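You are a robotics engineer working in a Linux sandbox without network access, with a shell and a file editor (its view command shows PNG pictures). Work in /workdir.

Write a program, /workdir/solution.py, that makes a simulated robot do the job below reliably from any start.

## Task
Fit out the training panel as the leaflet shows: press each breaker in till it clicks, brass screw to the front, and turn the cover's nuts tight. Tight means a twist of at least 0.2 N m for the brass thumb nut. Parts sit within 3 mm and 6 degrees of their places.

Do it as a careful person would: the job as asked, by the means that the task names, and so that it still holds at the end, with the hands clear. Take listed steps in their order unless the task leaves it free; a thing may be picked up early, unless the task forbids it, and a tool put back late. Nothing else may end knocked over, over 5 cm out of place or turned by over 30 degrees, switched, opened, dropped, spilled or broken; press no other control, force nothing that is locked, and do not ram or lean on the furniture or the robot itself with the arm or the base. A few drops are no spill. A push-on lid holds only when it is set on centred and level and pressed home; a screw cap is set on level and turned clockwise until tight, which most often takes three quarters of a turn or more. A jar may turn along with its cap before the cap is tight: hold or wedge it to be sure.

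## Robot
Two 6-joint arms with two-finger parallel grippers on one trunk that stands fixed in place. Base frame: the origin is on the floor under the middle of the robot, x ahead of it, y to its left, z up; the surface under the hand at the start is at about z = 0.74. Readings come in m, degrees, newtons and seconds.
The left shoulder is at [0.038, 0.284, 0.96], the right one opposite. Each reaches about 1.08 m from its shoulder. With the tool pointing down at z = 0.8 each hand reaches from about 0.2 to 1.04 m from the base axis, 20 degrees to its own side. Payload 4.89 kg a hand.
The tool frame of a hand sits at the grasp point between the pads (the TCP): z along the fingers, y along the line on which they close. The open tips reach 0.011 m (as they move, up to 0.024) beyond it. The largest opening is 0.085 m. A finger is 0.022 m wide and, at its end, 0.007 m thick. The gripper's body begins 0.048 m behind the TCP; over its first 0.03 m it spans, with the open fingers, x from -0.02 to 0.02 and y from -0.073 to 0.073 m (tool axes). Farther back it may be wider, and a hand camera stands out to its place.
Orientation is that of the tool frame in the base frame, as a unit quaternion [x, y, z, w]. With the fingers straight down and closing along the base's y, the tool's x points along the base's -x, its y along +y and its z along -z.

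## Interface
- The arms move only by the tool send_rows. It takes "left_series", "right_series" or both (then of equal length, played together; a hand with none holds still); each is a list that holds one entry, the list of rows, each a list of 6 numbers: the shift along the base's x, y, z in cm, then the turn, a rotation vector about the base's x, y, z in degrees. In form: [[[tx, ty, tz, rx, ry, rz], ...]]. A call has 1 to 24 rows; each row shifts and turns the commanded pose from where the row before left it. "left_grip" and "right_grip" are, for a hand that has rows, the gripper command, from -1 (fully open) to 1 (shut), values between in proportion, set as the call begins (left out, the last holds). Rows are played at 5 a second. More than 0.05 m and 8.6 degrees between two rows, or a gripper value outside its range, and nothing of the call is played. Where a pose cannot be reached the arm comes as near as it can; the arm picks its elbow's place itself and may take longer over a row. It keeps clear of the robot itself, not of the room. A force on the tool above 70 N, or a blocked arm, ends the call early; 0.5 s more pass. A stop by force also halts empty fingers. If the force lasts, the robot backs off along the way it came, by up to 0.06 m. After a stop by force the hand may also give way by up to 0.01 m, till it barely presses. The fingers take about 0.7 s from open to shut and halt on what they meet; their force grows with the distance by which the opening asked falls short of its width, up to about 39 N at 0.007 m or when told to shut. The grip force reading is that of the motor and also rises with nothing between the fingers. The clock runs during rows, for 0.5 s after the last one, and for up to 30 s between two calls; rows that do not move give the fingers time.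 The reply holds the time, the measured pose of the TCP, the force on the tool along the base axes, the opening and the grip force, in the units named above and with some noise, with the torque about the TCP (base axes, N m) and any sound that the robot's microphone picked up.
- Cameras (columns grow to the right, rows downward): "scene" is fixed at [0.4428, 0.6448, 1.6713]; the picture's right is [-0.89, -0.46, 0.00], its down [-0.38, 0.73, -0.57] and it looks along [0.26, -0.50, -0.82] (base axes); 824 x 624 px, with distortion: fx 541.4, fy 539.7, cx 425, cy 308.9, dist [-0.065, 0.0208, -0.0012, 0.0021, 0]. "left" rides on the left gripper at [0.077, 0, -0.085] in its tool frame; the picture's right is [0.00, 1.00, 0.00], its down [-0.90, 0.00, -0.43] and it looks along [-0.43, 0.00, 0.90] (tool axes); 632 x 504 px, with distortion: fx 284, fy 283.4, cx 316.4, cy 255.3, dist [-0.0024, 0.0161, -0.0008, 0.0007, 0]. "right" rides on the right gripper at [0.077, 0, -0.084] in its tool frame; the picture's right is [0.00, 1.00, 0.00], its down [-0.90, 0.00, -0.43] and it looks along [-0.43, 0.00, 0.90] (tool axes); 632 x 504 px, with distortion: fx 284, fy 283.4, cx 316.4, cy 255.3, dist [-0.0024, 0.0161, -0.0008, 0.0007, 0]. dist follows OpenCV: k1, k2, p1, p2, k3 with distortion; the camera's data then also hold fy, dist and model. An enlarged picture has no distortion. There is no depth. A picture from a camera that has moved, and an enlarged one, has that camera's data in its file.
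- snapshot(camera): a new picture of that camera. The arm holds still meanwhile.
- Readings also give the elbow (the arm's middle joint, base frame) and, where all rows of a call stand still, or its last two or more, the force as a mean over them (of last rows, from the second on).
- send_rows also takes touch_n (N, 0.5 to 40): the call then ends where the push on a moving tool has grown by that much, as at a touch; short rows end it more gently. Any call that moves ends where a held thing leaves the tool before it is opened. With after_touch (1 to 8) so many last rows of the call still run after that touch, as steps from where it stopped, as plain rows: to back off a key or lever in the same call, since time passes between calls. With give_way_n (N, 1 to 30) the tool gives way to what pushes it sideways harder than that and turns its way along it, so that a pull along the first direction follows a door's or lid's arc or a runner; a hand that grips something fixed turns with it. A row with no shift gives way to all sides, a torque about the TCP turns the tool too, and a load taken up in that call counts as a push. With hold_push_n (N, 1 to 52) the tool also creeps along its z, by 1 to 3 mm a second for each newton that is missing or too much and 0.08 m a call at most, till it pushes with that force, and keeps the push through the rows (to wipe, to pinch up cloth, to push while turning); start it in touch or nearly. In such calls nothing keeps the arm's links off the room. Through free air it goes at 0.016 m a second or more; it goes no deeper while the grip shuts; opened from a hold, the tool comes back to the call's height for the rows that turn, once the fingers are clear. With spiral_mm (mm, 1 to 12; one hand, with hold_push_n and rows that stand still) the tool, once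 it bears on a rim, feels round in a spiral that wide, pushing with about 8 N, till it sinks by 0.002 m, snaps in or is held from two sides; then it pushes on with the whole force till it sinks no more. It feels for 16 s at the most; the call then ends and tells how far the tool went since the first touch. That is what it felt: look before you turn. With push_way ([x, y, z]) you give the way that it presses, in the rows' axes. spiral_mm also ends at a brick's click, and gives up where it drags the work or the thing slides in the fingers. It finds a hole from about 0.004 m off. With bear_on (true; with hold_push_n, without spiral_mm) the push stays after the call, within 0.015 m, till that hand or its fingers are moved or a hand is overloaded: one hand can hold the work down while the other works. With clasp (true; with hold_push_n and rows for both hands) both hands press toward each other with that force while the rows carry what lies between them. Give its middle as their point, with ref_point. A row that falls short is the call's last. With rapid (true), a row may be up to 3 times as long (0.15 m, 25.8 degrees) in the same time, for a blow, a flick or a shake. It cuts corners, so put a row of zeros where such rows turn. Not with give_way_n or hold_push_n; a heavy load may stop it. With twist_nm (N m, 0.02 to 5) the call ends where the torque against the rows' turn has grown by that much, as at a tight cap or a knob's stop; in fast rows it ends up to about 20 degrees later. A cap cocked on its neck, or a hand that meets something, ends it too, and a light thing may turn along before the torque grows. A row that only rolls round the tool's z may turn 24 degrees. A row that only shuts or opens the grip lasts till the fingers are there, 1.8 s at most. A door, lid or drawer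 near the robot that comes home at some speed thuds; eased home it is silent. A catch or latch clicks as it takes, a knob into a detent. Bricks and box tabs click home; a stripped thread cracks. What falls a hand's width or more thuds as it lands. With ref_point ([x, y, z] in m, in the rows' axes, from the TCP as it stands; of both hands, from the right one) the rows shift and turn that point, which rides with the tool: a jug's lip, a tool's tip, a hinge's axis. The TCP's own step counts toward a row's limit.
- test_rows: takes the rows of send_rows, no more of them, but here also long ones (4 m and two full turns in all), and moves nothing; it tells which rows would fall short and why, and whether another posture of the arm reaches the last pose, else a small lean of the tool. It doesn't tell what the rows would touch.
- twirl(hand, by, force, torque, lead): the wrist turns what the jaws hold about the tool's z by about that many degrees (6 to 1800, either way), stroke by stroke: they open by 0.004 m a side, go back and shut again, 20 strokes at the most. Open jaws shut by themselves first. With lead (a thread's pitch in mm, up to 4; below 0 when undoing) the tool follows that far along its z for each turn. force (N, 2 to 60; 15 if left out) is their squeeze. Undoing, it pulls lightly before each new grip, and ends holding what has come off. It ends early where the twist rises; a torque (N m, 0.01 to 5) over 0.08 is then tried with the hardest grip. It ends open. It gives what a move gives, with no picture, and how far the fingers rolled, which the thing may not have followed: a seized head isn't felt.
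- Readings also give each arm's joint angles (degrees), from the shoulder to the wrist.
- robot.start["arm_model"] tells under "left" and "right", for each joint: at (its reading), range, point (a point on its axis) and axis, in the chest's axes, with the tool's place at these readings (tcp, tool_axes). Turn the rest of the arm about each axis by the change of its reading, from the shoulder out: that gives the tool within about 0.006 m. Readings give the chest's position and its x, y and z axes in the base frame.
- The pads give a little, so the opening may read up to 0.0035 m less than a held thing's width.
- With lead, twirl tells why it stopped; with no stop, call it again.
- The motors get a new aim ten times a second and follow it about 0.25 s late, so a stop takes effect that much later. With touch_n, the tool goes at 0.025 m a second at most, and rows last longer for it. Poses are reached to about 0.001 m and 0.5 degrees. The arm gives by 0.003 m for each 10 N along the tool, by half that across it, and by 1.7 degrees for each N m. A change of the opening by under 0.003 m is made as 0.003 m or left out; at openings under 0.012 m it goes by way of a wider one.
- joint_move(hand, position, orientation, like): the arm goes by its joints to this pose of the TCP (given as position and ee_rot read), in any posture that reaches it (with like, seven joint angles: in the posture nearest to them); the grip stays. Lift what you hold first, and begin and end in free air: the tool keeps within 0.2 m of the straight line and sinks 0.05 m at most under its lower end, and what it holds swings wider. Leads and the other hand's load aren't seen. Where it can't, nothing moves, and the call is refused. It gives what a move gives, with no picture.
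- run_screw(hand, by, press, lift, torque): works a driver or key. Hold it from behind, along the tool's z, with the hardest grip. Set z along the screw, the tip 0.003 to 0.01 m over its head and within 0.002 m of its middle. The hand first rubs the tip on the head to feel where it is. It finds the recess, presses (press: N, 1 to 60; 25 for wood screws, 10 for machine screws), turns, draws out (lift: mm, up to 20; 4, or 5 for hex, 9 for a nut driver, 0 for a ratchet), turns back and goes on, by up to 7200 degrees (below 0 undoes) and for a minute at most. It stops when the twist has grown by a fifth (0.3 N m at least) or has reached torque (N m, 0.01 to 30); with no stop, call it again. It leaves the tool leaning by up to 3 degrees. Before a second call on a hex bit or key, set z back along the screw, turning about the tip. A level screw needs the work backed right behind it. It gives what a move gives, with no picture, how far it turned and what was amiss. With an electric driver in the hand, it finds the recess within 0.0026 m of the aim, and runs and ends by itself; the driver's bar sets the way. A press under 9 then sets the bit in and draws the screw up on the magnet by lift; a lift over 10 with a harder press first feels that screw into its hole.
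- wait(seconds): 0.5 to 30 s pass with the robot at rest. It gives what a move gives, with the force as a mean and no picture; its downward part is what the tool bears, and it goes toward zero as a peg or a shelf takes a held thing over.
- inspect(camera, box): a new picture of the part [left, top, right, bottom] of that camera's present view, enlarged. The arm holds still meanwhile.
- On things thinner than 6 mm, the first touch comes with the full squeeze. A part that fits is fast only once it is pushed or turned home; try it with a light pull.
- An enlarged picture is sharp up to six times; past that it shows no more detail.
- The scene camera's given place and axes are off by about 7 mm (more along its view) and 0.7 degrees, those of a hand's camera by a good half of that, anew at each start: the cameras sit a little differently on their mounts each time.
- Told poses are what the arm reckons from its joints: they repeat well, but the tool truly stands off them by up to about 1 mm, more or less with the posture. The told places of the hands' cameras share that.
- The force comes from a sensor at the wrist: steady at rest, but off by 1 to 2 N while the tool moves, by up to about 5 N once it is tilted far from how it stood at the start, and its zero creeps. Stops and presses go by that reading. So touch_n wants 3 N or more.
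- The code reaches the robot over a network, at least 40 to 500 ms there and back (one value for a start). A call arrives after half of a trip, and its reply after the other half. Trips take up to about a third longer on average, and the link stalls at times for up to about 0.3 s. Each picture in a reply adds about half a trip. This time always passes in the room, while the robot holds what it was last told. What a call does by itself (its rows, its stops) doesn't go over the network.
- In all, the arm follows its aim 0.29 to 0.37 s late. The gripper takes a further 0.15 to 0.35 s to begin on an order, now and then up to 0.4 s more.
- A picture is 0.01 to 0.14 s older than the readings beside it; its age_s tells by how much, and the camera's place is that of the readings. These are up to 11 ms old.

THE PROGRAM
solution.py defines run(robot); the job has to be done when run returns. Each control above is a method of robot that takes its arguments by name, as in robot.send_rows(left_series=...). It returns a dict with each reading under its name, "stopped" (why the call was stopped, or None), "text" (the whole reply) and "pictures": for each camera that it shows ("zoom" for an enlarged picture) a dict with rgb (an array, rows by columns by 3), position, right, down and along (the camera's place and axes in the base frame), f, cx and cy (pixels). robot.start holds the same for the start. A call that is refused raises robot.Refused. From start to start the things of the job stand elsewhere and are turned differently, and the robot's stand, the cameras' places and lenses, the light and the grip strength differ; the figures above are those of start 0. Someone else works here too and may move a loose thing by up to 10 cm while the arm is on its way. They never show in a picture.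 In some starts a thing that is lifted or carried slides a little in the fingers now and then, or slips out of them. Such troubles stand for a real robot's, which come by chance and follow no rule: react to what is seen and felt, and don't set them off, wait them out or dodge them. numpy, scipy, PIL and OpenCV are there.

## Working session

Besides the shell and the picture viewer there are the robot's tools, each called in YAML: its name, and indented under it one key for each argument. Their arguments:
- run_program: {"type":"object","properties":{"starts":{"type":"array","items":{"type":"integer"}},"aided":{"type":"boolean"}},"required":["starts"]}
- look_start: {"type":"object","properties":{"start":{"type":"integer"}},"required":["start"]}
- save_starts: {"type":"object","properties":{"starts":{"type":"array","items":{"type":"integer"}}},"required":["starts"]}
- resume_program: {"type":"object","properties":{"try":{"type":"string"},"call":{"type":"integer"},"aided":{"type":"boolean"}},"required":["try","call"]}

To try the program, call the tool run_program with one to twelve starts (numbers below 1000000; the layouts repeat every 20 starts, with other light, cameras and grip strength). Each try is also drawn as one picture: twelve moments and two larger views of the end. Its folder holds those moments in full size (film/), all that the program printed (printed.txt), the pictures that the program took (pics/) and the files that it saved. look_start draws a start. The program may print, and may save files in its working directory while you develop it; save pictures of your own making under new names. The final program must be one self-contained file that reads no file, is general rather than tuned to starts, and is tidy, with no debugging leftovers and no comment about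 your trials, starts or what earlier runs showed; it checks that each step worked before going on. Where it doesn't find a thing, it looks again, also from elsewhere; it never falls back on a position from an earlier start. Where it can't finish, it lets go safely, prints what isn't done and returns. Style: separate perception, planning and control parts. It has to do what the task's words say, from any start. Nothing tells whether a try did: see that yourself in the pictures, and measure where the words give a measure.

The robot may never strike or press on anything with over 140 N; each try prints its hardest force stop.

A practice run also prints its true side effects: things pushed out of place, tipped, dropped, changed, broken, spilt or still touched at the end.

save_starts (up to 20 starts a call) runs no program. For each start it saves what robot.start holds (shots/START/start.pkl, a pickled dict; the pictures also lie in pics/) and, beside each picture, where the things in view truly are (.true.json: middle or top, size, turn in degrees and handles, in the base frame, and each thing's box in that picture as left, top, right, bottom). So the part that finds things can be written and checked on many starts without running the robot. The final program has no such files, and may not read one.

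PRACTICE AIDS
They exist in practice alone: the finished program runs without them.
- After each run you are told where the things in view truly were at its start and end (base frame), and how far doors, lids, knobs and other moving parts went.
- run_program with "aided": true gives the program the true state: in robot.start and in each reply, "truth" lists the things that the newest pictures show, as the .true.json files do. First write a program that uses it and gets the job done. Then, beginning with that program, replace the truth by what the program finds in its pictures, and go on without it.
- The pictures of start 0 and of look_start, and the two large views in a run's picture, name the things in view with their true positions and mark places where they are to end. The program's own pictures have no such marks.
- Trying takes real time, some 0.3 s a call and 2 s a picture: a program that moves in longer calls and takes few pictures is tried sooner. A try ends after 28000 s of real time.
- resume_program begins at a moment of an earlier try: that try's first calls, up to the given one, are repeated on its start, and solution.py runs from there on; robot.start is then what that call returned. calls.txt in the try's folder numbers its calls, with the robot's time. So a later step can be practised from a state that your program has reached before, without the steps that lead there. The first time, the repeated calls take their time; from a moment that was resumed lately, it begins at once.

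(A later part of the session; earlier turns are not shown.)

```bash
cd /workdir && cat src/e_planning.py
```

```text
# =============================================================================
# Planning
# =============================================================================

OPEN = 85               # mm between the pads
CRUISE = 0.10           # m over the table for the lowest point of a travelling hand and its load
HOVER = 0.085           # m that the hand stands back from a grasp to look at it
STEEPEST_LEAN = 63      # degrees from straight down
TRUNK = ((0, -0.45, 0), (0, 0.45, 1.0))     # corners of the plane through the robot's trunk and shoulders


class Kinematics:
    """One arm's joints, from the model that the robot gives."""

    JOINTS = [0, 1, 3, 4, 5, 6]
    COMFORT = np.array([[-150, -85, 14, -55, 30, -168], [150, 100, 155, 260, 150, 168]])

    def __init__(self, model, chest):
        self.home = np.array(model["at"])[self.JOINTS]
        self.points = carry(chest, np.array(model["point"])[self.JOINTS])
        self.axes = unit(np.array(model["axis"])[self.JOINTS] @ chest[:3, :3].T)
        self.tool = chest @ frame_from_axes(model["tool_axes"], model["tcp"])

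    def forward(self, joints):
        """The tool's pose, and a point and the direction of each joint's axis."""
        rotation, shift, points, axes = np.eye(3), np.zeros(3), [], []
        for point, axis, change in zip(self.points, self.axes, joints - self.home):
            points.append(rotation @ point + shift)
            axes.append(rotation @ axis)
            rotation = rotation @ turn(axis, change)
            shift = points[-1] - rotation @ point
        return frame(rotation, shift) @ self.tool, np.array(points), np.array(axes)

    def solve(self, goal, seed=None, slack=0):
        """Joint angles for a tool pose, or None if it is not within comfortable reach."""
        joints = np.array(self.home if seed is None else seed)
        for _ in range(25):
            tool, points, axes = self.forward(joints)
            error = np.r_[goal[:3, 3] - tool[:3, 3], np.cross(tool[:3, 2], goal[:3, 2])]
            if np.abs(error).max() < 1e-4:
                roll = np.degrees(turn_vector(goal[:3, :3] @ tool[:3, :3].T) @ axes[5])
                joints[5] = (joints[5] + roll + 180) % 360 - 180
                inside = (joints > self.COMFORT[0] - slack) & (joints < self.COMFORT[1] + slack)
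                return joints if inside.all() else None
            swing = axes - np.outer(axes @ tool[:3, 2], tool[:3, 2])
            jacobian = np.c_[np.cross(axes, tool[:3, 3] - points), swing][:5]
            change = np.degrees(np.linalg.solve(jacobian @ jacobian.T + 1e-5 * np.eye(5), jacobian @ error))
            joints[:5] += change * min(1, 20 / np.abs(change).max())
        return None

    def link_points(self, joints):
        """Points along the forearm and wrist."""
        tool, points, _ = self.forward(joints)
        chain = np.r_[points[2:5], [carry(tool, (0, 0, -0.242)), carry(tool, (0, 0, -0.18))]]
        return np.linspace(chain[:-1], chain[1:], 6).reshape(-1, 3)

    def path(self, start, goal):
        """Poses and joints along a straight line, turning as the joints do; None if out of reach."""
        first, last = self.solve(start, slack=10), self.solve(goal, slack=5)
        if first is None or last is None:
            return None
        turns = [self.forward(joints)[0] for joints in np.linspace(first, last, 9)]
        swing = 8 * max(gap(a, b)[1] for a, b in zip(turns, turns[1:]))
        count = int(max(gap(start, goal)[0] / 0.04, swing / 7.5)) + 1
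        path, joints = [], first
        for share in np.arange(1, count + 1) / count:
            pose = self.forward(first + share * (last - first))[0]
            pose[:3, 3] = start[:3, 3] + share * (goal[:3, 3] - start[:3, 3])
            joints = self.solve(pose, joints, slack=12)
            if joints is None:
                return None
            path.append((pose, joints))
        return path


def hand_things(tool, opening, load=None):
    """The hand at a tool pose, and the load (a Thing placed in the tool frame) that it holds."""
    carried = [] if load is None else [Thing(load.part, tool @ load.pose)]
    return [Thing(hand(round(opening)), tool)] + carried


def backed_off(tool, distance):
    return shifted(tool, -distance * tool[:3, 2])


def raised(pose, height):
    return shifted(pose, height * EZ)


def aimed_at(point, distance, yaw, lean=0.0):
    """The tool pose that puts a point into the middle of the camera's view past the fingers."""
    rotation = pointing_down(yaw, lean)
    return frame(rotation, point - rotation @ (np.array([0.077, 0, -0.085]) + distance * unit(EZ - 0.1 * EX)))


# `hold` is the tool's pose in the part's frame, `opening` that of the fingers on their way to it.
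# A `fitting` grasp can put the part home.
Grasp = namedtuple("Grasp", "grip hold opening fitting")


def symmetries(part):
    return [frame(turn(EZ, yaw)) for yaw in range(0, 360, max(part.yaws[1], 30))]


def grasps(part, play=15):
    """The ways to hold a part in which the pads overlap it by 4 mm at least."""
    for grip, angle, side in itertools.product(part.grips, range(-150, 151, 15), SIDES):
        approach = turn(grip.axis, angle) @ grip.way
        sideways = approach - (approach @ grip.way) * grip.way
        tips = grip.point - 11 * np.linalg.norm(sideways) * grip.way + grip.sink * sideways
        across = np.cross(side * grip.axis, approach)
        pad = tips - 4 * approach + (grip.width / 2 - 1.5) * grip.axis + np.outer(np.arange(-10, 11), across)
        if part.shape.distances(MM * pad).min() < 0:
            hold = frame(np.c_[across, side * grip.axis, approach], MM * (tips - fingertip(grip.width) * approach))
            for symmetry in symmetries(part)[:max(1, len(symmetries(part)) // 2)]:
                yield Grasp(grip, symmetry @ hold, min(grip.width + play, OPEN), grip is part.grips[0] and angle == 0)


def lean_of(tool):
    return 180 - tilt_of(tool)


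def swing(load):
    """How far the end of a load would sink if it turned between the pads."""
    return 0.3 * np.abs(carry(load.pose, load.shape.corners)[:, 0]).max() if load else 0


def can_hold(thing, grasp):
    """Whether this grasp keeps hand and camera off the surface that the thing rests on."""
    tool, floor = thing.pose @ grasp.hold, thing.bottom + MM
    return (lean_of(tool) <= STEEPEST_LEAN and Thing(hand(grasp.grip.width), tool).bottom > floor
            and Thing(CAMERA_HOUSING, tool).bottom > floor + 0.018)


# Carry `thing` with this arm and grasp to `target`: its `seat` on the panel, or else a place on the table.
Move = namedtuple("Move", "side thing grasp target seat")


class Scene:
    """What is known to be where."""

    def __init__(self):
        self.table = self.panel = self.leaflet = None
        self.loose, self.filled = [], []
        self.doubted = []       # sightings that a close look did not bear out

    @property
    def height(self):
        return self.table.height if self.table else TABLE_HEIGHT

    def things(self, without=None):
        return [thing for thing in (self.panel, self.leaflet, *self.loose) if thing and thing is not without]

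    def fill(self, seat):
        self.filled.append(seat)
        self.panel = Thing(fitted_panel(self.filled), self.panel.pose)

    def pose_of(self, seat):
        return self.panel.pose @ frame(place=seat.place)

    def is_at_seat(self, thing, seat):
        """Whether a thing stands in or just on its seat, the right way round."""
        local = inverse(self.pose_of(seat)) @ thing.pose
        aligned = min(gap(local, symmetry)[1] for symmetry in symmetries(thing.part)) < (20 if seat.part is NUT else 5)
        return aligned and np.linalg.norm(local[:2, 3]) < 3 * MM and local[2, 3] < (10 if seat.part is NUT else 4) * MM

    def open_table(self, lift):
        """The table beside the known things, as a region to search."""
        def allows(points):
            taken = np.any([thing.encloses(points, 5 * MM) for thing in self.things()], axis=0)
            return self.table.carries(points) & ~taken

        return Region(self.height + lift, allows)

    def around(self, thing, radius):
        """The places near a thing, on the table or on other things, as regions to search."""
        def allows(points):
            near = np.linalg.norm((points - thing.middle)[:, :2], axis=1) < radius
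            for other in self.things(thing):
                near[near] = other.shape.distances(carry(inverse(other.pose), points[near])).min(1) > 3 * MM
            return near

        tops = [carry(other.pose, other.shape.corners)[:, 2].max() for other in self.things(thing)
                if other is not self.leaflet and other.encloses(np.r_[thing.middle[:2], other.middle[2]], 0.04)]
        return [Region(level, allows) for level in np.arange(self.height + 5 * MM, max(tops, default=0), 0.014)
                ] or [Region(self.height + 5 * MM, allows)]


class Planner:
    """Chooses routes and moves that keep clear of everything in the scene."""

    def __init__(self, scene, kinematics):
        self.scene, self.kinematics = scene, kinematics
        self.failed = []        # arms and tool poses of moves that went wrong

    def note_failure(self, move):
        """Makes the same grasp and placing less welcome next time."""
        target = self.scene.pose_of(move.seat) @ move.target if move.seat else move.target
        self.failed += [(move.side, pose @ move.grasp.hold) for pose in (move.thing.pose, target)]

    def drawn_in(self, side, tool):
        """A tool pose a little higher and nearer to the middle of the arm's range."""
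        return shifted(tool, 0.03 * (EZ + unit((self.kinematics[side].tool - tool)[:3, 3] + MM * EZ)))

    def room(self, side, tool, joints, opening, load=None, enough=0.02, without=None):
        """Least distance between the scene and the arm, hand, camera and load."""
        others = self.scene.things(without)
        links = self.kinematics[side].link_points(joints)
        housing = Thing(CAMERA_HOUSING, tool)
        enough = min(enough, links[:, 2].min() - 0.08 - self.scene.height, housing.bottom - 0.015 - self.scene.height,
                     np.linalg.norm(links - np.clip(links, *TRUNK), axis=1).min() - 0.23,
                     *(other.distance_to(links, 0.07 + enough) - 0.07 for other in others))
        for thing in hand_things(tool, opening, load) + [housing]:
            enough = thing.clearance(others, enough)
        return enough

    def is_free(self, side, tool, opening, load=None):
        joints = self.kinematics[side].solve(tool)
        return joints is not None and self.room(side, tool, joints, opening, load) >= 0.02

    def route(self, side, start, goal, opening, load):
        """Tool poses that lead up from the start, across, and down to the goal; None if there is no way."""
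        kinematics = self.kinematics[side]
        ends = [(pose, kinematics.solve(pose, slack=10)) for pose in (start, goal)]
        if any(joints is None for _, joints in ends):
            return None
        needed = min(0.015, *(self.room(side, pose, joints, opening, load) - 2 * MM for pose, joints in ends))
        lows = [min(thing.bottom for thing in hand_things(pose, opening, load)) - swing(load) for pose in (start, goal)]
        close = gap(start, goal)[0] < 0.03 and gap(start, goal)[1] < 15
        for extra, detour in itertools.product((0, 0.04, 0.09, 0.15), (0, 0.12, 0.24)):
            rises = [extra + (0 if close else max(0, self.scene.height + CRUISE - low)) for low in lows]
            corners = [start, raised(start, rises[0]), raised(goal, rises[1]), goal]
            if detour:
                corners[2:2] = [shifted(pose, -detour * EX) for pose in corners[1:3]]
            legs = [kinematics.path(a, b) for a, b in zip(corners, corners[1:]) if not np.allclose(a, b)]
            if all(legs) and all(self.room(side, *step, opening, load) >= needed for leg in legs for step in leg):
                return [pose for leg in legs for pose, _ in leg + leg[-1:]]
        return None

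    def _rate(self, side, tools, opening, without=None):
        """How good a row of poses is for an arm: 0 if any is out of reach or too tight."""
        least, strain, joints = 8 * MM, 0, None
        for tool in tools:
            joints = self.kinematics[side].solve(tool, joints)
            if joints is None:
                return 0
            least = self.room(side, tool, joints, opening, enough=least, without=without)
            strain = max(strain, abs(joints[5]) / 120 + 3 * ramp(joints[2], 45, 10) + abs(joints[4] - 90) / 40)
            if least < 1.5 * MM:
                return 0
        failures = sum(arm == side and np.less(gap(pose, tools[0]), (0.02, 10)).all() for arm, pose in self.failed)
        return (10 + least / MM - strain) / (1 + 0.5 * failures)

    def rate_pick(self, side, thing, grasp):
        tool = thing.pose @ grasp.hold
        if not can_hold(thing, grasp):
            return 0
        tools = [backed_off(tool, d) for d in (0, 0.015, 0.035, 0.06, HOVER)]
        tools += [raised(tool, d) for d in (0.02, 0.05, CRUISE)]
        return self._rate(side, tools, grasp.opening, thing)

    def rate_place(self, side, thing, grasp, target):
        tool = target @ grasp.hold
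        tools = [raised(tool, d) for d in (0, 0.04, CRUISE)] + [backed_off(tool, HOVER)]
        return self._rate(side, tools, grasp.opening, thing)

    def direct_moves(self, thing, seat):
        """Rated moves that take a thing straight to its seat."""
        for side, grasp in itertools.product(self.kinematics, grasps(thing.part)):
            picking = grasp.fitting and self.rate_pick(side, thing, grasp)
            for symmetry in symmetries(thing.part)[::1 + 2 * (thing.part is NUT)] if picking else ():
                target = self.scene.pose_of(seat) @ symmetry
                placing = self.rate_place(side, thing, grasp, target)
                if placing:
                    yield picking + placing, Move(side, thing, grasp, symmetry, seat)

    def free_spots(self, thing, near):
        """A few bare places on the table, the nearest to a point first."""
        table = self.scene.table
        spots = np.array(list(itertools.product(np.arange(0.34, 0.9, 0.02), np.arange(-0.54, 0.55, 0.02),
                                                [table.height])))
        radius = thing.shape.radius + 0.01
        spots = spots[table.room_at(spots) > radius]
        for other in self.scene.things(thing):
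            spots = spots[~other.encloses(spots + 0.01 * EZ, radius + 0.01)]
        for _ in range(8):
            if len(spots):
                spot = spots[np.argmin(np.linalg.norm(spots - near, axis=1) - np.minimum(table.room_at(spots), 0.1))]
                spots = spots[np.linalg.norm(spots - spot, axis=1) > 0.09]
                yield spot

    def picks(self, thing, rest, play=15):
        """The arms and grasps that can take a thing and set it down resting like this, the best first."""
        rated = []
        for grasp, side in itertools.product(grasps(thing.part, play), self.kinematics):
            rating = can_hold(Thing(thing.part, frame(rest)), grasp) and self.rate_pick(side, thing, grasp)
            if rating:
                lean = max(lean_of(thing.pose @ grasp.hold), lean_of(frame(rest) @ grasp.hold))
                rated.append((rating - grasp.grip.width / 20 - lean / 10, side, grasp))
        return [pick[1:] for pick in sorted(rated, key=lambda pick: -pick[0])]

    def relay(self, thing, near, rest, is_useful):
        """A move that sets a thing down, resting like this, on a bare and useful place near a point."""
        spots = list(self.free_spots(thing, near))
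        lift = np.ptp(thing.shape.corners @ rest[2]) / 2
        rotations = [turn(EZ, yaw) @ rest for yaw in range(0, 360, 30)]
        picks = self.picks(thing, rest) or self.picks(thing, rest, play=7)
        for spot, (side, grasp) in itertools.product(spots, picks[:8]):
            targets = [frame(rotation, spot + lift * EZ - rotation @ thing.shape.middle) for rotation in rotations]
            rated = [(self.rate_place(side, thing, grasp, target), target) for target in targets]
            for placing, target in sorted(rated, key=lambda pair: -pair[0])[:3]:
                if placing and is_useful(Thing(thing.part, target)):
                    return Move(side, thing, grasp, target, None)
        return None

    def relays(self, pairs):
        """Moves after which a thing can go to its seat, or else be stood up, or else has more room."""
        for rest in (UPRIGHT, *ON_SIDE, *ON_END):
            for thing, seat in pairs:
                def is_useful(moved):
                    return any(self.direct_moves(moved, seat) if rest is UPRIGHT else self.picks(moved, UPRIGHT))

                if any(np.allclose(rest, possible) for possible in thing.part.rests):
                    yield self.relay(thing, (thing.middle + self.scene.pose_of(seat)[:3, 3]) / 2, rest, is_useful)
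        for (thing, _), other in itertools.product(pairs, self.scene.loose):
            if other is not thing and thing.clearance([other], 0.03) < 0.03:
                rest = max(other.part.rests, key=lambda rest: rest[2] @ other.pose[2, :3])
                yield self.relay(other, other.middle, rest, lambda moved: thing.clearance([moved], 0.06) >= 0.06)

    def next_move(self, seats):
        """The best move toward filling one of these seats, or None."""
        pairs = [(thing, seat) for seat in seats for thing in self.scene.loose if thing.part is seat.part]
        pairs = [pair for pair in pairs if self.scene.is_at_seat(*pair)] or pairs
        for seat in seats:
            rated = [move for thing, goal in pairs if goal is seat for move in self.direct_moves(thing, seat)]
            if rated:
                return max(rated, key=lambda move: move[0])[1]
        return next(filter(None, self.relays(pairs)), None)
```

```bash
cd /workdir && cat src/f_control.py
```

```text
# =============================================================================
# Control
# =============================================================================

WIDE_BOX = (316, 150, 188)      # column, row and half width of the part of a picture that is enlarged
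PICK_BOX = (316, 200, 170)
WORK_BOX = (316, 255, 215)
LOW_HOVER = 0.023               # m over its seat, where a part is lined up
TIGHT = 0.3                     # N m
GUESSED = 0.2                   # least merit of a sighting that deserves a close look,
SEEN = 0.35                     # of one that is believed where it was expected,
CLEARLY_SEEN = 0.5              # and of one that is believed anywhere


class Mishap(Exception):
    """A step did not go as planned; looking again and trying again may help."""


class Arm:
    """One arm with its gripper and camera."""

    def __init__(self, robot, readings, side):
        self.robot, self.readings, self.side = robot, readings, side
        self.camera = Camera()
        self.load = None
        self.width = None
        self.let_go = None
        self.sounds = []

    def read(self, name):
        return np.array(self.readings[f"{self.side}_{name}"])

    @property
    def pose(self):
        return frame(Rotation.from_quat(self.read("ee_rot")).as_matrix(), self.read("position"))

    @property
    def opening(self):
        return float(self.read("opening")) / MM

    @property
    def held(self):
        """The load, placed in the base frame."""
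        return Thing(self.load.part, self.pose @ self.load.pose)

    def call(self, control, **arguments):
        """Calls one of the robot's moving controls and gives its reply."""
        try:
            reply = getattr(self.robot, control)(**arguments)
        except self.robot.Refused as refusal:
            raise Mishap(f"the robot refused a move: {refusal}") from refusal
        self.readings.update(reply)
        self.sounds.append(str(reply.get("heard", "")))
        if self.load and self.opening < max(self.width - 5, 3):
            name, self.width = self.load.part.name, self.opening
            if self.opening < 3 or "left the tool" in (reply["stopped"] or ""):
                self.unload()
            raise Mishap(f"the {name} slipped from the grip")
        return reply

    def unload(self):
        """Notes where the load is as it leaves the fingers."""
        if self.load:
            self.load, self.let_go = None, self.held

    def send(self, rows, opening=None, **options):
        options[f"{self.side}_series"] = [np.array(rows, float).tolist()]
        if opening is not None:
            options[f"{self.side}_grip"] = float(1 - 2 * opening / OPEN)
        return self.call("send_rows", **options)["stopped"]

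    def follow(self, poses, opening=None, **options):
        """Moves through tool poses; gives the reason if it was stopped on the way."""
        poses = [self.pose, *poses]
        rows = [np.r_[(b - a)[:3, 3] * 100, np.degrees(turn_vector(b[:3, :3] @ a[:3, :3].T))]
                for a, b in zip(poses, poses[1:])]
        for first in range(0, len(rows), 24):
            stopped = self.send(rows[first:first + 24], opening, **options)
            if stopped:
                return stopped
        return None

    def glide(self, goal, step, **options):
        """Moves on a straight line in steps of this length."""
        start = self.pose
        distance, angle = gap(start, goal)
        change = np.r_[(goal - start)[:3, 3], turn_vector(goal[:3, :3] @ start[:3, :3].T)]
        count = int(max(distance / step, angle / 4)) + 1
        shares = np.r_[np.arange(1, count + 1) / count, 1]
        return self.follow(nudge(np.outer(shares, change), start[:3, 3]) @ start, **options)

    def feel_way(self, goal):
        """Moves through a gap, stopping at a touch; tells whether it got there."""
        return any(not self.glide(goal, 5 * MM, touch_n=7) for _ in range(2)) or gap(self.pose, goal)[0] < 2.5 * MM

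    def reach(self, goal):
        if not self.feel_way(goal):
            raise Mishap(f"the {self.side} hand met something on its way")

    def settle(self, goal):
        """Takes up what a move has left over, unless it is within the joints' play."""
        distance, angle = gap(self.pose, goal)
        if distance > 0.7 * MM or angle > 0.4:
            self.glide(goal, 5 * MM)

    def set_opening(self, opening):
        self.send([np.zeros(6)], opening)

    def release(self, opening):
        self.unload()
        self.set_opening(opening)

    def look(self, part=WIDE_BOX):
        column, row, half = part
        corners = [column - half, row - 0.797 * half, column + half, row + 0.797 * half]
        picture = self.robot.inspect(camera=self.side, box=[max(0, round(c)) for c in corners])["pictures"]["zoom"]
        return View(picture, self.camera, self.pose, hand_things(self.pose, self.opening))


class Worker:
    """The steps of the job, each checked by sight, touch or sound."""

    def __init__(self, robot):
        readings = dict(robot.start)
        chest = frame_from_axes(readings["chest axes"], readings["chest position"])
        self.arms = {side: Arm(robot, readings, side) for side in ("left", "right")}
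        self.scene = Scene()
        self.planner = Planner(self.scene, {side: Kinematics(readings["arm_model"][side], chest)
                                            for side in self.arms})

    # ---- getting about ----

    def travel(self, arm, goal, opening=None):
        """Moves through free air, the other arm out of the way."""
        for other in self.arms.values():
            if other is not arm:
                self.park(other)
        self._drive(arm, goal, opening)

    def _drive(self, arm, goal, opening):
        for _ in range(4):
            route = self.planner.route(arm.side, arm.pose, goal, max(arm.opening, opening or 0), arm.load)
            if route is None:
                arm.feel_way(self.planner.drawn_in(arm.side, arm.pose))
            elif arm.follow(route or [goal], opening):
                arm.send([np.zeros(6)] * 3)
            elif gap(arm.pose, goal)[0] < 3 * MM and gap(arm.pose, goal)[1] < 1.5:
                return
        raise Mishap(f"the {arm.side} arm did not get where it should")

    def park(self, arm):
        place = (0.42, 0.52 if arm.side == "left" else -0.52, self.scene.height + 0.32)
        if np.linalg.norm(arm.pose[:3, 3] - place) > 0.02:
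            self._drive(arm, frame(pointing_down(0), place), None)

    def look_from(self, arm, tool):
        """A picture from this pose, or None if the arm cannot stand there."""
        if not self.planner.is_free(arm.side, tool, OPEN):
            return None
        self.travel(arm, tool, OPEN)
        return arm.look()

    # ---- getting to know the scene ----

    def survey(self, shift=np.zeros(3)):
        """Pictures of the whole table from above."""
        views = []
        for side, (outer, inner) in (("right", (-0.36, -0.09)), ("left", (0.38, 0.11))):
            arm = self.arms[side]
            places = [(0.53, outer), (0.78, outer), (0.78, inner), (0.53, inner)]
            tools = [frame(pointing_down(0), np.r_[place, self.scene.height + 0.35] + shift) for place in places]
            taken = list(filter(None, (self.look_from(arm, tool) for tool in tools)))
            if arm.camera.table_colour is None:
                arm.camera.balance(taken)
            views += taken
        return views

    def look_closely(self, point, count):
        """So many pictures of a place from nearby."""
        arm = self.arms["left" if point[1] > 0 else "right"]
        stands = ((0, 8), (80, 15), (-80, 15), (0, 35), (40, 35), (-40, 35))
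        views = (self.look_from(arm, aimed_at(point, 0.28, yaw, lean)) for yaw, lean in stands)
        return list(itertools.islice(filter(None, views), count))

    def find_fixtures(self, views):
        """Finds the table, the panel and the leaflet."""
        scene = self.scene
        scene.table = scene.table or Table(views, scene.height)
        panel = scene.panel
        if not panel or worth_of(panel, best_views(views, panel.middle), scene.things(panel)) < CLEARLY_SEEN:
            found, worth = find_panel(fitted_panel(scene.filled), views, Region(scene.height, scene.table.carries))
            if worth > CLEARLY_SEEN:
                scene.panel = found
            elif not panel:
                raise Mishap("the panel is not to be seen")
        if scene.leaflet is None:
            ahead = aimed_at(np.array([0.95, scene.panel.middle[1], scene.height + 0.13]), 0.56, 0, 48)
            views = list(filter(None, [self.look_from(self.arms["left"], ahead)])) + views
            beside = Region(scene.height + 4 * MM, lambda points: ~scene.panel.encloses(points, 5 * MM))
            found = detect(LEAFLET, 1, views, [beside], [scene.panel])
            if not found or found[0][1] < SEEN:
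                raise Mishap("the leaflet is not to be seen")
            scene.leaflet = found[0][0]

    def calibrate_cameras(self):
        """Looks at the panel from several sides with each hand."""
        panel, views = self.scene.panel, []
        stands = ((0.32, 0, 30), (0.3, 70, 25), (0.24, 120, 0), (0.33, 0, 0), (0.24, -120, 0), (0.3, -70, 25))
        for side in ("left", "right"):
            arm, base = self.arms[side], self.planner.kinematics[side].points[0]
            toward = unit((panel.middle - base) * (1, 1, 0))
            heading = np.degrees(np.arctan2(toward[1], toward[0]))
            for distance, yaw, lean in stands:
                tools = (aimed_at(panel.pose[:3, 3] + 0.015 * EZ - short * toward, distance, heading + yaw, lean)
                         for short in (0, 0.05, 0.1, 0.15))
                views += itertools.islice(filter(None, (self.look_from(arm, tool) for tool in tools)), 1)
        panel.pose = calibrate(panel, views)
        if panel.pose is None:
            self.scene.panel = None
            raise Mishap("the pictures of the panel do not agree")

    def read_leaflet(self):
        leaflet = self.scene.leaflet
        for side, distance, lean in (("left", 0.4, 35), ("right", 0.4, 35), ("left", 0.46, 50), ("right", 0.36, 45)):
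            view = self.look_from(self.arms[side], aimed_at(leaflet.middle, distance, yaw_of(leaflet.pose) + 90, lean))
            found = view and locate(leaflet.shape, leaflet.pose, [view], spread(10, 2))
            if found and found.merit > SEEN:
                leaflet.pose = found.pose
                order = read_order(view, leaflet)
                if order:
                    return order
        self.scene.leaflet = None
        raise Mishap("the leaflet cannot be read")

    def find_loose(self, views, seats):
        """Finds the parts for these seats, with special care for any that were let go."""
        scene = self.scene
        strays = [arm.let_go for arm in self.arms.values() if arm.let_go]
        for stray in strays:
            views = views + self.look_closely(np.r_[stray.middle[:2], scene.height + 0.02], 2)
        scene.loose = []
        stand = Thing(LEAFLET_STAND, scene.leaflet.pose)
        for part in sorted(PARTS, key=lambda part: any(stray.part is part for stray in strays)):
            count = sum(seat.part is part for seat in seats)
            regions = [scene.open_table(0.015 if part is COVER else 0.006)]
            regions += [region for stray in strays if stray.part is part for region in scene.around(stray, 0.1)]
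            found = detect(part, count, views, regions, [*scene.things(), stand], scene.doubted) if count else []
            scene.loose += [thing for thing, worth in found if worth > GUESSED]

    def measure(self, thing, view):
        """Measures a loose thing and its neighbours in a picture from nearby."""
        scene = self.scene
        pose, worth = measure_nearby(thing, view, scene.around(thing, 0.11), scene.things(thing))
        if worth < CLEARLY_SEEN:
            scene.doubted.append(thing)
            raise Mishap(f"the {thing.part.name} is not where it was")
        thing.pose = pose
        for other in scene.loose:
            if other is not thing and np.linalg.norm(other.middle - thing.middle) < 0.11:
                found = measure_loose(other, [view], spread(3, 2), scene.things(other))
                if found.merit > CLEARLY_SEEN + 0.1 and found.share > 0.5:
                    other.pose = found.pose

    # ---- handling ----

    @staticmethod
    def close_on(arm, thing, grasp):
        """Brings the fingers round a thing and shuts them. Where they have little room, they feel to either side."""
        tool = thing.pose @ grasp.hold
        for aside in (0, 2.5, -2.5) if grasp.opening < grasp.grip.width + 8 else (0,):
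            goal = shifted(tool, aside * MM * tool[:3, 1])
            arm.reach(backed_off(goal, 0.02))
            arm.settle(backed_off(goal, 0.02))
            if arm.feel_way(goal):
                arm.set_opening(0)
                if abs(arm.opening - grasp.grip.width + 0.5) < 3.5:
                    return
                break
        raise Mishap(f"the fingers did not close on the {thing.part.name}")

    def take(self, arm, move):
        """Takes hold of the thing; gives False if a close look calls for another plan."""
        thing, grasp = move.thing, move.grasp
        hover = backed_off(thing.pose @ grasp.hold, HOVER)
        self.travel(arm, hover, grasp.opening)
        self.measure(thing, arm.look(PICK_BOX))
        tool = thing.pose @ grasp.hold
        distance, angle = gap(backed_off(tool, HOVER), hover)
        if distance > 0.025 or angle > 15 or not self.planner.rate_pick(arm.side, thing, grasp):
            return False
        arm.glide(backed_off(tool, HOVER - 0.015), 0.01)
        try:
            self.close_on(arm, thing, grasp)
        except Mishap:
            arm.set_opening(grasp.opening)
            arm.glide(backed_off(tool, HOVER), 0.01)
            arm.let_go = thing
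            raise
        arm.load, arm.width, arm.let_go = Thing(thing.part, inverse(grasp.hold)), arm.opening, None
        self.scene.loose.remove(thing)
        return True

    def check_load(self, arm, view):
        """Measures how the part sits in the fingers."""
        found = measure_held(arm.held, arm.pose, view, self.scene.things())
        if found.support < 0.6:
            raise Mishap(f"the {arm.load.part.name} is not seen in the fingers")
        arm.load.pose = inverse(arm.pose) @ found.pose

    def check_panel(self, view, doubt, others=()):
        """Measures the panel afresh, if the picture shows enough of it."""
        panel = self.scene.panel
        found = locate(panel.shape, panel.pose, [view], spread([doubt, doubt, 0.7], [0.03, 0.03, doubt / 4]), others)
        if found.merit > SEEN:
            panel.pose = found.pose
        elif found.share > 0.25:
            raise Mishap("the panel is not where it was")

    def let_down(self, arm, opening):
        """Lowers the load onto whatever is beneath it, and lets go once that bears it."""
        if not arm.glide(raised(arm.pose, self.scene.height - arm.held.bottom - 0.012), 2 * MM, touch_n=5):
            raise Mishap(f"the {arm.load.part.name} finds nothing to stand on")
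        arm.release(opening)
        self.scene.loose.append(arm.let_go)
        arm.glide(backed_off(arm.pose, HOVER), 0.01)

    def set_down(self, arm, target, opening):
        """Stands the load on the table and lets go."""
        self.travel(arm, raised(target @ inverse(arm.load.pose), CRUISE))
        with contextlib.suppress(Mishap):
            self.check_load(arm, arm.look(WORK_BOX))
        tool = target @ inverse(arm.load.pose)
        arm.glide(raised(tool, CRUISE - 0.015), 0.01)
        arm.reach(raised(tool, 0.012))
        self.let_down(arm, opening)

    def put_back(self, arm, move):
        """Frees the hand after a mishap: the load goes back to its place, or else onto a bare patch."""
        thing = move.thing
        spots = self.planner.free_spots(thing, thing.middle)
        for target in (thing.pose, *(shifted(thing.pose, (spot - thing.middle) * (1, 1, 0)) for spot in spots)):
            with contextlib.suppress(Mishap):
                if arm.load and self.planner.kinematics[arm.side].solve(target @ move.grasp.hold) is not None:
                    self.set_down(arm, target, move.grasp.opening)
        if arm.load:
            self.let_down(arm, move.grasp.opening)

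    def seated_tool(self, arm, move):
        """The tool's pose when the load sits in its seat."""
        return self.scene.pose_of(move.seat) @ move.target @ inverse(arm.load.pose)

    def line_up(self, arm, move, doubt):
        """Measures part and panel in one picture, and gives the tool's pose at the seat."""
        view = arm.look(WORK_BOX)
        self.check_load(arm, view)
        self.check_panel(view, doubt, hand_things(arm.pose, arm.opening, arm.load)[1:])
        return self.seated_tool(arm, move)

    def lower_into_seat(self, arm, move):
        """Brings the load down into its seat, or for a nut onto the thread."""
        high = CRUISE + swing(arm.load) - move.seat.place[2]
        engaged = (9.5 if move.seat.part is NUT else 3) * MM
        self.travel(arm, raised(self.seated_tool(arm, move), high))
        tool = self.line_up(arm, move, 2)
        arm.settle(raised(tool, high))
        arm.reach(raised(tool, LOW_HOVER))
        for attempt in range(4):
            tool = self.line_up(arm, move, 0.7)
            arm.settle(raised(tool, LOW_HOVER))
            for touch in (6, 10):
                arm.glide(raised(tool, -6 * MM), 2 * MM, touch_n=touch)
                if (arm.pose - tool)[2, 3] < engaged:
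                    return
            if attempt:
                arm.send([np.zeros(6)] * 3, hold_push_n=8, spiral_mm=3)
                if (arm.pose - tool)[2, 3] < engaged:
                    return
            arm.glide(raised(tool, LOW_HOVER), 5 * MM)
        raise Mishap(f"the {move.seat.part.name} does not go into its place")

    def press_home(self, arm, move):
        """Presses a breaker till it clicks. One that is home already stays silent, and yields no further."""
        for force in (26, 40):
            arm.glide(raised(arm.pose, -(0.7 * force + 6) * MM), 1.6 * MM, touch_n=force)
            if any("snap" in sound or "click" in sound for sound in arm.sounds):
                return
        if (arm.pose - self.seated_tool(arm, move))[2, 3] > 1.5 * MM:
            raise Mishap("the breaker does not click")

    def square_up(self, arm, move):
        """Takes a nut anew, on its thread, if it has slid in the fingers."""
        square = inverse(move.grasp.hold)
        square[1, 3] = arm.load.pose[1, 3]
        distance, angle = gap(square, arm.load.pose)
        if distance > 3 * MM or angle > 4:
            tool = frame((self.scene.pose_of(move.seat) @ move.target)[:3, :3], arm.held.pose[:3, 3]) @ inverse(square)
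            arm.release(move.grasp.opening)
            arm.reach(tool)

    def screw_home(self, arm, move):
        """Turns the nut until it resists with the torque asked for."""
        self.square_up(arm, move)
        arm.unload()
        for _ in range(7):
            stopped = arm.call("twirl", hand=arm.side, by=1800, lead=1.0, torque=TIGHT)["stopped"] or ""
            if "torque asked" in stopped:
                return
            if "nothing" in stopped:
                break
        raise Mishap("the nut does not come tight")

    def is_seated(self, move, view):
        """Whether a picture shows the part in its seat."""
        part, scene = move.seat.part, self.scene
        self.check_panel(view, 1, [Thing(part, scene.pose_of(move.seat) @ move.target)])
        wanted = Thing(part, scene.pose_of(move.seat) @ move.target)
        found = locate(part.shape, wanted.pose, [view], spread(1.5, 1), [scene.panel], margin=0.07)
        distance = np.linalg.norm(carry(found.pose, part.shape.middle) - wanted.middle)
        return found.merit > SEEN and distance < 2.8 * MM and tilt_of(found.pose) < 5

    def check_seated(self, arm, move):
        """Looks at the part in its seat, from elsewhere too if need be, and counts the seat as filled."""
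        if not self.is_seated(move, arm.look(WIDE_BOX if move.seat.part is COVER else PICK_BOX)):
            views = self.look_closely(carry(self.scene.pose_of(move.seat), move.seat.part.shape.middle), 2)
            if not views or not all(self.is_seated(move, view) for view in views):
                raise Mishap(f"the {move.seat.part.name} does not sit in its place")
        self.scene.fill(move.seat)
        arm.let_go = None

    def fit_in(self, arm, move, at_seat):
        """Puts the load home on the panel, lets go and checks it."""
        arm.sounds.clear()
        try:
            if not at_seat:
                self.lower_into_seat(arm, move)
            if move.seat.part.how == "press":
                self.press_home(arm, move)
            elif move.seat.part.how == "screw":
                self.screw_home(arm, move)
            else:
                arm.glide(raised(arm.pose, -0.012), 1.6 * MM, touch_n=10)
            arm.unload()
        finally:
            if not arm.load:
                arm.set_opening(move.grasp.grip.width + 12)
            arm.glide(raised(arm.pose, HOVER), 0.01)
        self.check_seated(arm, move)

    def carry_out(self, move):
        arm, origin = self.arms[move.side], move.thing
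        try:
            if not self.take(arm, move):
                return
            at_seat = move.seat and self.scene.is_at_seat(origin, move.seat)
            if not at_seat:
                arm.glide(raised(arm.pose, max(self.scene.height + CRUISE - origin.bottom, 0.03)), 0.015)
            if move.seat:
                self.fit_in(arm, move, at_seat)
            else:
                self.set_down(arm, move.target, move.grasp.opening)
        except Mishap:
            self.planner.note_failure(move)
            if arm.load:
                self.put_back(arm, move)
            raise


class Job:
    """Works through the leaflet, looking again whenever a step goes wrong."""

    MOST_MISHAPS = 14
    SURVEY_SHIFTS = MM * np.array([(0, 0, 0), (-40, 50, 0), (40, -50, 20), (0, 0, 70)])

    def __init__(self, robot):
        self.worker = Worker(robot)
        self.scene = self.worker.scene
        self.steps = None

    def open_seats(self):
        """The empty seats of each step that is not finished."""
        steps = ([seat for seat in step if all(seat is not done for done in self.scene.filled)] for step in self.steps)
        return [step for step in steps if step]

    def look_around(self, shift):
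        worker = self.worker
        views = worker.survey(shift)
        worker.find_fixtures(views)
        if self.steps is None:
            worker.calibrate_cameras()
            self.scene.table = Table(views, self.scene.panel.pose[2, 3])
            self.steps = job_steps(worker.read_leaflet())
        worker.find_loose(views, sum(self.open_seats(), []))

    def next_move(self, seats):
        """Plans a move; where none is found, measures the parts from nearby and plans once more."""
        worker = self.worker
        move = worker.planner.next_move(seats)
        if move is None:
            for thing in self.scene.loose:
                if any(thing.part is seat.part for seat in seats):
                    for view in worker.look_closely(thing.middle, 1):
                        worker.measure(thing, view)
            move = worker.planner.next_move(seats)
        return move

    def work(self):
        idle = 0
        while self.open_seats():
            seats, filled = self.open_seats()[0], len(self.scene.filled)
            move = self.next_move(seats)
            if move is None or idle > 8:
                self.scene.doubted += [thing for thing in self.scene.loose if thing.part is seats[0].part]
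                raise Mishap(f"no way is seen to bring the {seats[0].part.name}")
            self.worker.carry_out(move)
            idle = 0 if len(self.scene.filled) > filled else idle + 1

    def run(self):
        for attempt in range(self.MOST_MISHAPS):
            try:
                self.look_around(self.SURVEY_SHIFTS[attempt % len(self.SURVEY_SHIFTS)])
                self.work()
                break
            except Mishap as mishap:
                print(f"Looking again: {mishap}.")
        for arm in self.worker.arms.values():
            with contextlib.suppress(Mishap):
                self.worker.park(arm)
        missing = [seat.part.name for step in self.open_seats() for seat in step] if self.steps else ["everything"]
        print("Not done: " + ", ".join(missing) if missing else "The panel is fitted out.")


def run(robot):
    Job(robot).run()
```

```bash
cd /workdir && cat w/debug.py w/drops.py w/build.sh w/dev.py w/ed.py w/t33.py w/par.sh; ls runs
```

```text
# ---------------- development logging ----------------
import pickle as _pk, time as _tm, traceback as _tb
np.set_printoptions(suppress=True, precision=1, linewidth=200)
_LOG = open('log.txt', 'w'); _W = []; _VIEWS = []; _N = [0]
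def _log(*a):
    clock = _W[0].arms['left'].readings['clock'] if _W else 0
    print(f'{_N[0]:4d} {clock:6.1f}', *a, file=_LOG, flush=True)
def _pan(p):
    P = _W[0].scene.panel
    return carry(inverse(P.pose), p) * 1000 if P else p * 1000
def _wrap(owner, name, after):
    f = owner[name] if isinstance(owner, dict) else getattr(owner, name)
    def g(*a, **k):
        r = f(*a, **k); after(r, *a, **k); return r
    if isinstance(owner, dict): owner[name] = g
    else: setattr(owner, name, g)
_wrap(Worker, '__init__', lambda r, s, robot: _W.append(s))
_call = Arm.call
def _dcall(s, control, **k):
    _N[0] += 1
    try: return _call(s, control, **k)
    finally:
        o = s.readings; rows = k.get(s.side + '_series', [[]])[0]
        opt = {a: (round(b, 2) if isinstance(b, float) else b) for a, b in k.items() if 'series' not in a}
        _log('   ', s.side[0], control[:5], len(rows), opt, 'at', _pan(s.pose[:3, 3]), 'F', s.read('contact_force'), 'w', round(s.opening, 1), s.sounds[-1:] if s.sounds and s.sounds[-1] else '', (o['stopped'] or '')[:150],
             [l for l in o['text'].split('\n') if l.startswith(('fingers', 'strokes'))] if control == 'twirl' else '')
Arm.call = _dcall
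def _looked(v, s, *a):
    _N[0] += 1; v.number = len(_VIEWS); _VIEWS.append(0)
    _pk.dump(dict(picture=dict(rgb=cv2.imencode('.png', v.rgb)[1], right=v.told[:3, 0], down=v.told[:3, 1], along=v.told[:3, 2], position=v.told[:3, 3], f=v.focal, cx=v.centre[0], cy=v.centre[1]), side=s.side, tool=s.pose, opening=s.opening,
                  mount=s.camera.mount, colour=s.camera.table_colour, load=s.load and (s.load.part.name, s.load.pose), filled=[(q.part.name, q.place) for q in _W[0].scene.filled],
                  things=[(t.part.name, t.pose) for t in _W[0].scene.things()]), open(f'v{v.number}.pkl', 'wb'))
    _log('  view', v.number)
_wrap(Arm, 'look', _looked)
_locate = locate; _quiet = [0]
def locate(shape, pose, views, doubt, others=(), axes=UPRIGHT, margin=0.02):
    r = _locate(shape, pose, views, doubt, others, axes, margin)
    if not _quiet[0]:
        name = ([p.name for p in (LEAFLET, *PARTS) if p.shape is shape] + ['panel'])[0]
        _log('  locate', name, f'merit {r.merit:.2f} share {r.share:.2f} moved', axes.T @ (carry(r.pose, shape.middle) - carry(pose, shape.middle)) * 1000, np.degrees(axes.T @ turn_vector(r.pose[:3, :3] @ pose[:3, :3].T)))
    return r
def _hush(name, after):
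    f = globals()[name]
    def g(*a):
        _quiet[0] += 1; t = _tm.process_time()
        try: r = f(*a)
        finally: _quiet[0] -= 1
        after(r, _tm.process_time() - t, *a); return r
    globals()[name] = g
_hush('detect', lambda r, t, part, *a: _log('detect', part.name, f'{t:.1f}s', [(round(float(w), 2), (q.middle * 1000).round().tolist(), round(yaw_of(q.pose)), round(tilt_of(q.pose))) for q, w in r]))
_hush('calibrate', lambda r, t, *a: _log('calibrate', r is not None and (r[:3, 3] * 1000, round(yaw_of(r), 2)), [np.r_[q.camera.mount[:3, 3] * 1000, np.degrees(turn_vector(q.camera.mount[:3, :3]))] for q in _W[0].arms.values()]))
_hush('measure_held', lambda r, t, th, tool, *a: _log('  held', th.part.name, f'support {r.support:.2f} share {r.share:.2f} moved', tool[:3, :3].T @ (carry(r.pose, th.shape.middle) - th.middle) * 1000, np.degrees(tool[:3, :3].T @ turn_vector(r.pose[:3, :3] @ th.pose[:3, :3].T))))
_wrap(Planner, 'next_move', lambda m, *a: _log('MOVE', m and (m.side, m.thing.part.name, m.thing.middle * 1000, 'tilt', round(tilt_of(m.thing.pose)), 'grip', m.grasp.grip.width, 'lean', round(180 - tilt_of(m.thing.pose @ m.grasp.hold)), 'seat' if m.seat else 'relay', np.array(m.seat.place) * 1000 if m.seat else m.target[:3, 3] * 1000)))
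_wrap(Mishap, '__init__', lambda r, s, *a: _log('MISHAP', a))
_wrap(Scene, 'fill', lambda r, s, seat: _log('FILLED', seat.part.name))
Job.MOST_MISHAPS = 5


# ---------------- development: deliberate drops ----------------
Job.MOST_MISHAPS = 24
_steps = job_steps
def job_steps(order):
    s = _steps(order); s[2] = s[2][:1]; s[3] = s[3][:1]; return s
_rng = [None]; _dropped = {}
_take = Worker.take
def _dtake(s, arm, move):
    ok = _take(s, arm, move)
    _rng[0] = _rng[0] or np.random.default_rng(int(abs(s.scene.panel.pose[0, 3]) * 1e7))
    r = _rng[0]; key = move.seat and move.seat.place
    if ok and move.seat and key not in _dropped:
        _dropped[key] = 1
        cover = move.thing.part is COVER
        arm.glide(raised(arm.pose, 0.075 if move.thing.part.how == 'press' else r.uniform(0.045, 0.06)), 0.015)
        a = r.uniform(-1, 1, 2) * (3 if cover else 25); p = arm.pose
        arm.glide(p @ frame(turn(EX, a[0]) @ turn(EY, a[1] / 3)), 0.01)
        _log('DROP', move.thing.part.name, a)
        arm.release(move.grasp.opening)
        raise Mishap('dropped on purpose')
    return ok
Worker.take = _dtake
#!/bin/bash
cd /workdir
cat src/*.py > solution.py
for f in "$@"; do cat w/$f.py >> solution.py; done
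python3 -m pyflakes solution.py 2>/dev/null; python3 -c "import ast;ast.parse(open('solution.py').read())"; wc -l solution.py
import sys,glob,pickle,time,os
sys.path.insert(0,'/workdir/w')
from mont import mont
for _f in sorted(glob.glob('/workdir/src/*.py')): exec(compile(open(_f).read(),_f,'exec'))
np.set_printoptions(suppress=True,precision=3,linewidth=170)
S8=[0,1,4,5,6,10,13,14,15,16]
NAMES={'training panel':PANEL,'panel leaflet':LEAFLET,'neutral bar':NEUTRAL_BAR,'ground bar':GROUND_BAR,'panel cover':COVER,'main breaker':MAIN,'twenty amp breaker':BREAKERS[0],'fifteen amp breaker':BREAKERS[1],'ground fault breaker':BREAKERS[2],'brass thumb nut':NUT}
def load8(s):
    L,tr,st=pickle.load(open(f'/workdir/runs/008_start{s}/log.pkl','rb'))
    cams={'left':Camera(),'right':Camera()}; V={}
    for tag,d,o in L:
        k,side=tag.split('_'); tool=frame(Rotation.from_quat(d[side+'_ee_rot']).as_matrix(),d[side+'_position']); v=View(o['pictures']['zoom'],cams[side],tool,hand_things(tool,85)); v.tool=tool; v.side=side; V.setdefault(k,[]).append(v)
    for side,c in cams.items(): c.balance([v for v in V['survey'] if v.side==side])
    return V,cams,[t for t in tr if t['name'] in NAMES],st
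def overlay(v,things,sc=1.5,flip=True):
    im=cv2.resize(v.rgb[...,::-1],None,fx=sc,fy=sc,interpolation=cv2.INTER_CUBIC)
    for t in things:
        P,D=t.shape.edges(carry(inverse(t.pose),v.eye))
        ok=v.shows(carry(t.pose,P)); P,D=P[ok],D[ok]
        a=(v.project(carry(t.pose,P-D*0.6))+0.5)*sc-0.5; b=(v.project(carry(t.pose,P+D*0.6))+0.5)*sc-0.5
        for p,q in zip(a,b): cv2.line(im,tuple((p*16).astype(int).tolist()),tuple((q*16).astype(int).tolist()),(255,0,255),1,cv2.LINE_AA,4)
    return im[::-1,::-1].copy() if flip else im
STOCK=list(zip(PARTS,(1,3,3,2,1,1,2,1)))
PARTS={p.name:p for p in NAMES.values()}
def loadv(run,n,cams=None):
    d=pickle.load(open(f'/workdir/runs/{run}/v{n}.pkl','rb')); p=dict(d['picture']); p['rgb']=cv2.imdecode(p['rgb'],1)
    c=Camera(); c.mount=d['mount']; c.table_colour=d['colour']
    if cams: c=cams[d['side']]
    v=View(p,c,d['tool'],hand_things(d['tool'],d['opening'])); v.d=d; v.side=d['side']; v.tool=d['tool']
    v.seats=[Seat(PARTS[n],pl) for n,pl in d['filled']]
    v.things=[Thing(fitted_panel(v.seats) if n=='panel' else PARTS[n],q) for n,q in d['things']]
    v.load=d['load'] and Thing(PARTS[d['load'][0]],d['tool']@d['load'][1])
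    return v
def raw(v,sc=1): return cv2.resize(v.rgb[::-1,::-1,::-1],None,fx=sc,fy=sc,interpolation=cv2.INTER_CUBIC)
import json,re
def truth(s):
    out=[]
    for f in glob.glob(f'/workdir/shots/{s%20}/pics/000_*.true.json'):
        for t in json.load(open(f))['things']:
            if t['name'] in NAMES and not any(o['name']==t['name'] and o['centre']==t['centre'] for o in out): out.append(t)
    return out
def vn(R,call): return int([l for l in open(f'/workdir/runs/{R}/log.txt') if re.match(rf'\s*{call} .*view',l)][0].split()[-1])
def runstart(R): return int(R.split('start')[1])
def first_look(R):
    """survey, calibration views, fresh cameras"""
    if R.startswith('008'):
        V,cams,tr,st=load8(runstart(R)); return V['survey'],V['cal'],cams
    L=open(f'/workdir/runs/{R}/log.txt').read().split('\n'); n=0; ns=[]; cams={'left':Camera(),'right':Camera()}
    for l in L:
        if 'detect' in l: break
        n+=' view ' in l
    S=[loadv(R,k,cams) for k in range(n)]
    for side,c in cams.items(): c.balance([v for v in S if v.side==side])
    last=max([i for i,l in enumerate(L) if 'calibrate' in l],default=0)
    for l in L[:last]:
        if 'detect' in l: ns=[]
        if ' view ' in l: ns.append(int(l.split()[-1]))
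    return S,[loadv(R,k,cams) for k in ns],cams
def prepared(R):
    """survey views, calibrated cameras, panel, leaflet"""
    S,C,cams=first_look(R); f=f'/workdir/w/k/{R}.pkl'
    if not os.path.exists(f):
        P,w=find_panel(PANEL,S,Region(0.74,Table(S,0.74).carries)); P.pose=frame(turn(EZ,yaw_of(P.pose)),P.pose[:3,3]); pose=calibrate(P,C)
        if R.startswith('008'): T=pickle.load(open(f'/workdir/w/k/k{runstart(R)}.pkl','rb'))[0]
        else: T=loadv(R,max(int(l.split()[-1]) for l in open(f'/workdir/runs/{R}/log.txt').read().split('MOVE')[0].split('\n') if ' view ' in l)).d['things']
        pickle.dump((pose,dict(T)['leaflet'],{k:c.mount for k,c in cams.items()}),open(f,'wb'))
    pose,leaf,mounts=pickle.load(open(f,'rb'))
    for k,m in mounts.items(): cams[k].mount=m
    return S,cams,Thing(PANEL,pose),Thing(LEAFLET,leaf)
def sub(f,a,b,n=1):
    f={'a':'src/a_geometry.py','b':'src/b_shape.py','c':'src/c_models.py','d':'src/d_perception.py','e':'src/e_planning.py','f':'src/f_control.py'}.get(f,f)
    f=f if f.startswith('/') else '/workdir/'+f
    s=open(f).read(); assert s.count(a)>=1,(f,a); assert n==0 or s.count(a)==n,(f,a,s.count(a)); open(f,'w').write(s.replace(a,b))
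def between(f,a,b,new):
    f={'a':'src/a_geometry.py','b':'src/b_shape.py','c':'src/c_models.py','d':'src/d_perception.py','e':'src/e_planning.py','f':'src/f_control.py'}.get(f,f)
    f=f if f.startswith('/') else '/workdir/'+f
    s=open(f).read(); assert s.count(a)==1,(f,a,s.count(a)); i=s.index(a); j=s.index(b,i+1) if b else len(s); open(f,'w').write(s[:i]+new+s[j:])
from dev import *
# close looks before picks
for R in sys.argv[1:]:
    S,cams,P,L=prepared(R); lines=open(f'/workdir/runs/{R}/log.txt').read().split('\n'); todo=[]; name=None
    for l in lines:
        if 'MOVE (' in l: name=l.split("'")[3]; mid=np.array(eval(re.search(r'array\((\[.*?\])',l).group(1)))*MM
        if ' view ' in l and name: todo.append((int(l.split()[-1]),name,mid)); name=None
    out=[]
    for n,name,mid in todo[:34]:
        v=loadv(R,n,cams); sc=Scene(); sc.panel,sc.leaflet,*sc.loose=v.things; sc.table=Table(S,P.pose[2,3])
        c=[t for t in sc.loose if t.part.name==name]
        if not c: continue
        th=min(c,key=lambda t:np.linalg.norm(t.middle-mid)); t0=time.time()
        pose,w=measure_nearby(th,v,sc.around(th,0.11),sc.things(th)); q=Thing(th.part,pose)
        out.append(f'{n}:{name[:4]} {w*100:.0f} d{np.linalg.norm(q.middle-th.middle)*1000:.0f} t{tilt_of(pose):.0f} z{(q.bottom-sc.height)*1000:.0f}'+('*' if time.time()-t0>2.5 else ''))
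    print(R,' | '.join(out))
#!/bin/bash
# usage: par.sh script starts...
s=$1; shift
export OMP_NUM_THREADS=1 OPENBLAS_NUM_THREADS=1
printf "%s\n" "$@" | xargs -P2 -I{} sh -c "python3 $s {} > /tmp/out_{}.txt 2>&1"
for i in "$@"; do cat /tmp/out_$i.txt; done
002_start3
003_start3
004_start3
005_start3
006_start3
007_start3
008_start0
008_start1
008_start10
008_start13
008_start14
008_start15
008_start16
008_start4
008_start5
008_start6
009_start4
010_start11
010_start2
010_start7
010_start8
011_start20
011_start21
011_start23
011_start24
011_start25
011_start26
011_start29
011_start30
011_start33
011_start34
011_start35
011_start36
012_start20
012_start23
012_start24
012_start25
012_start29
012_start34
```

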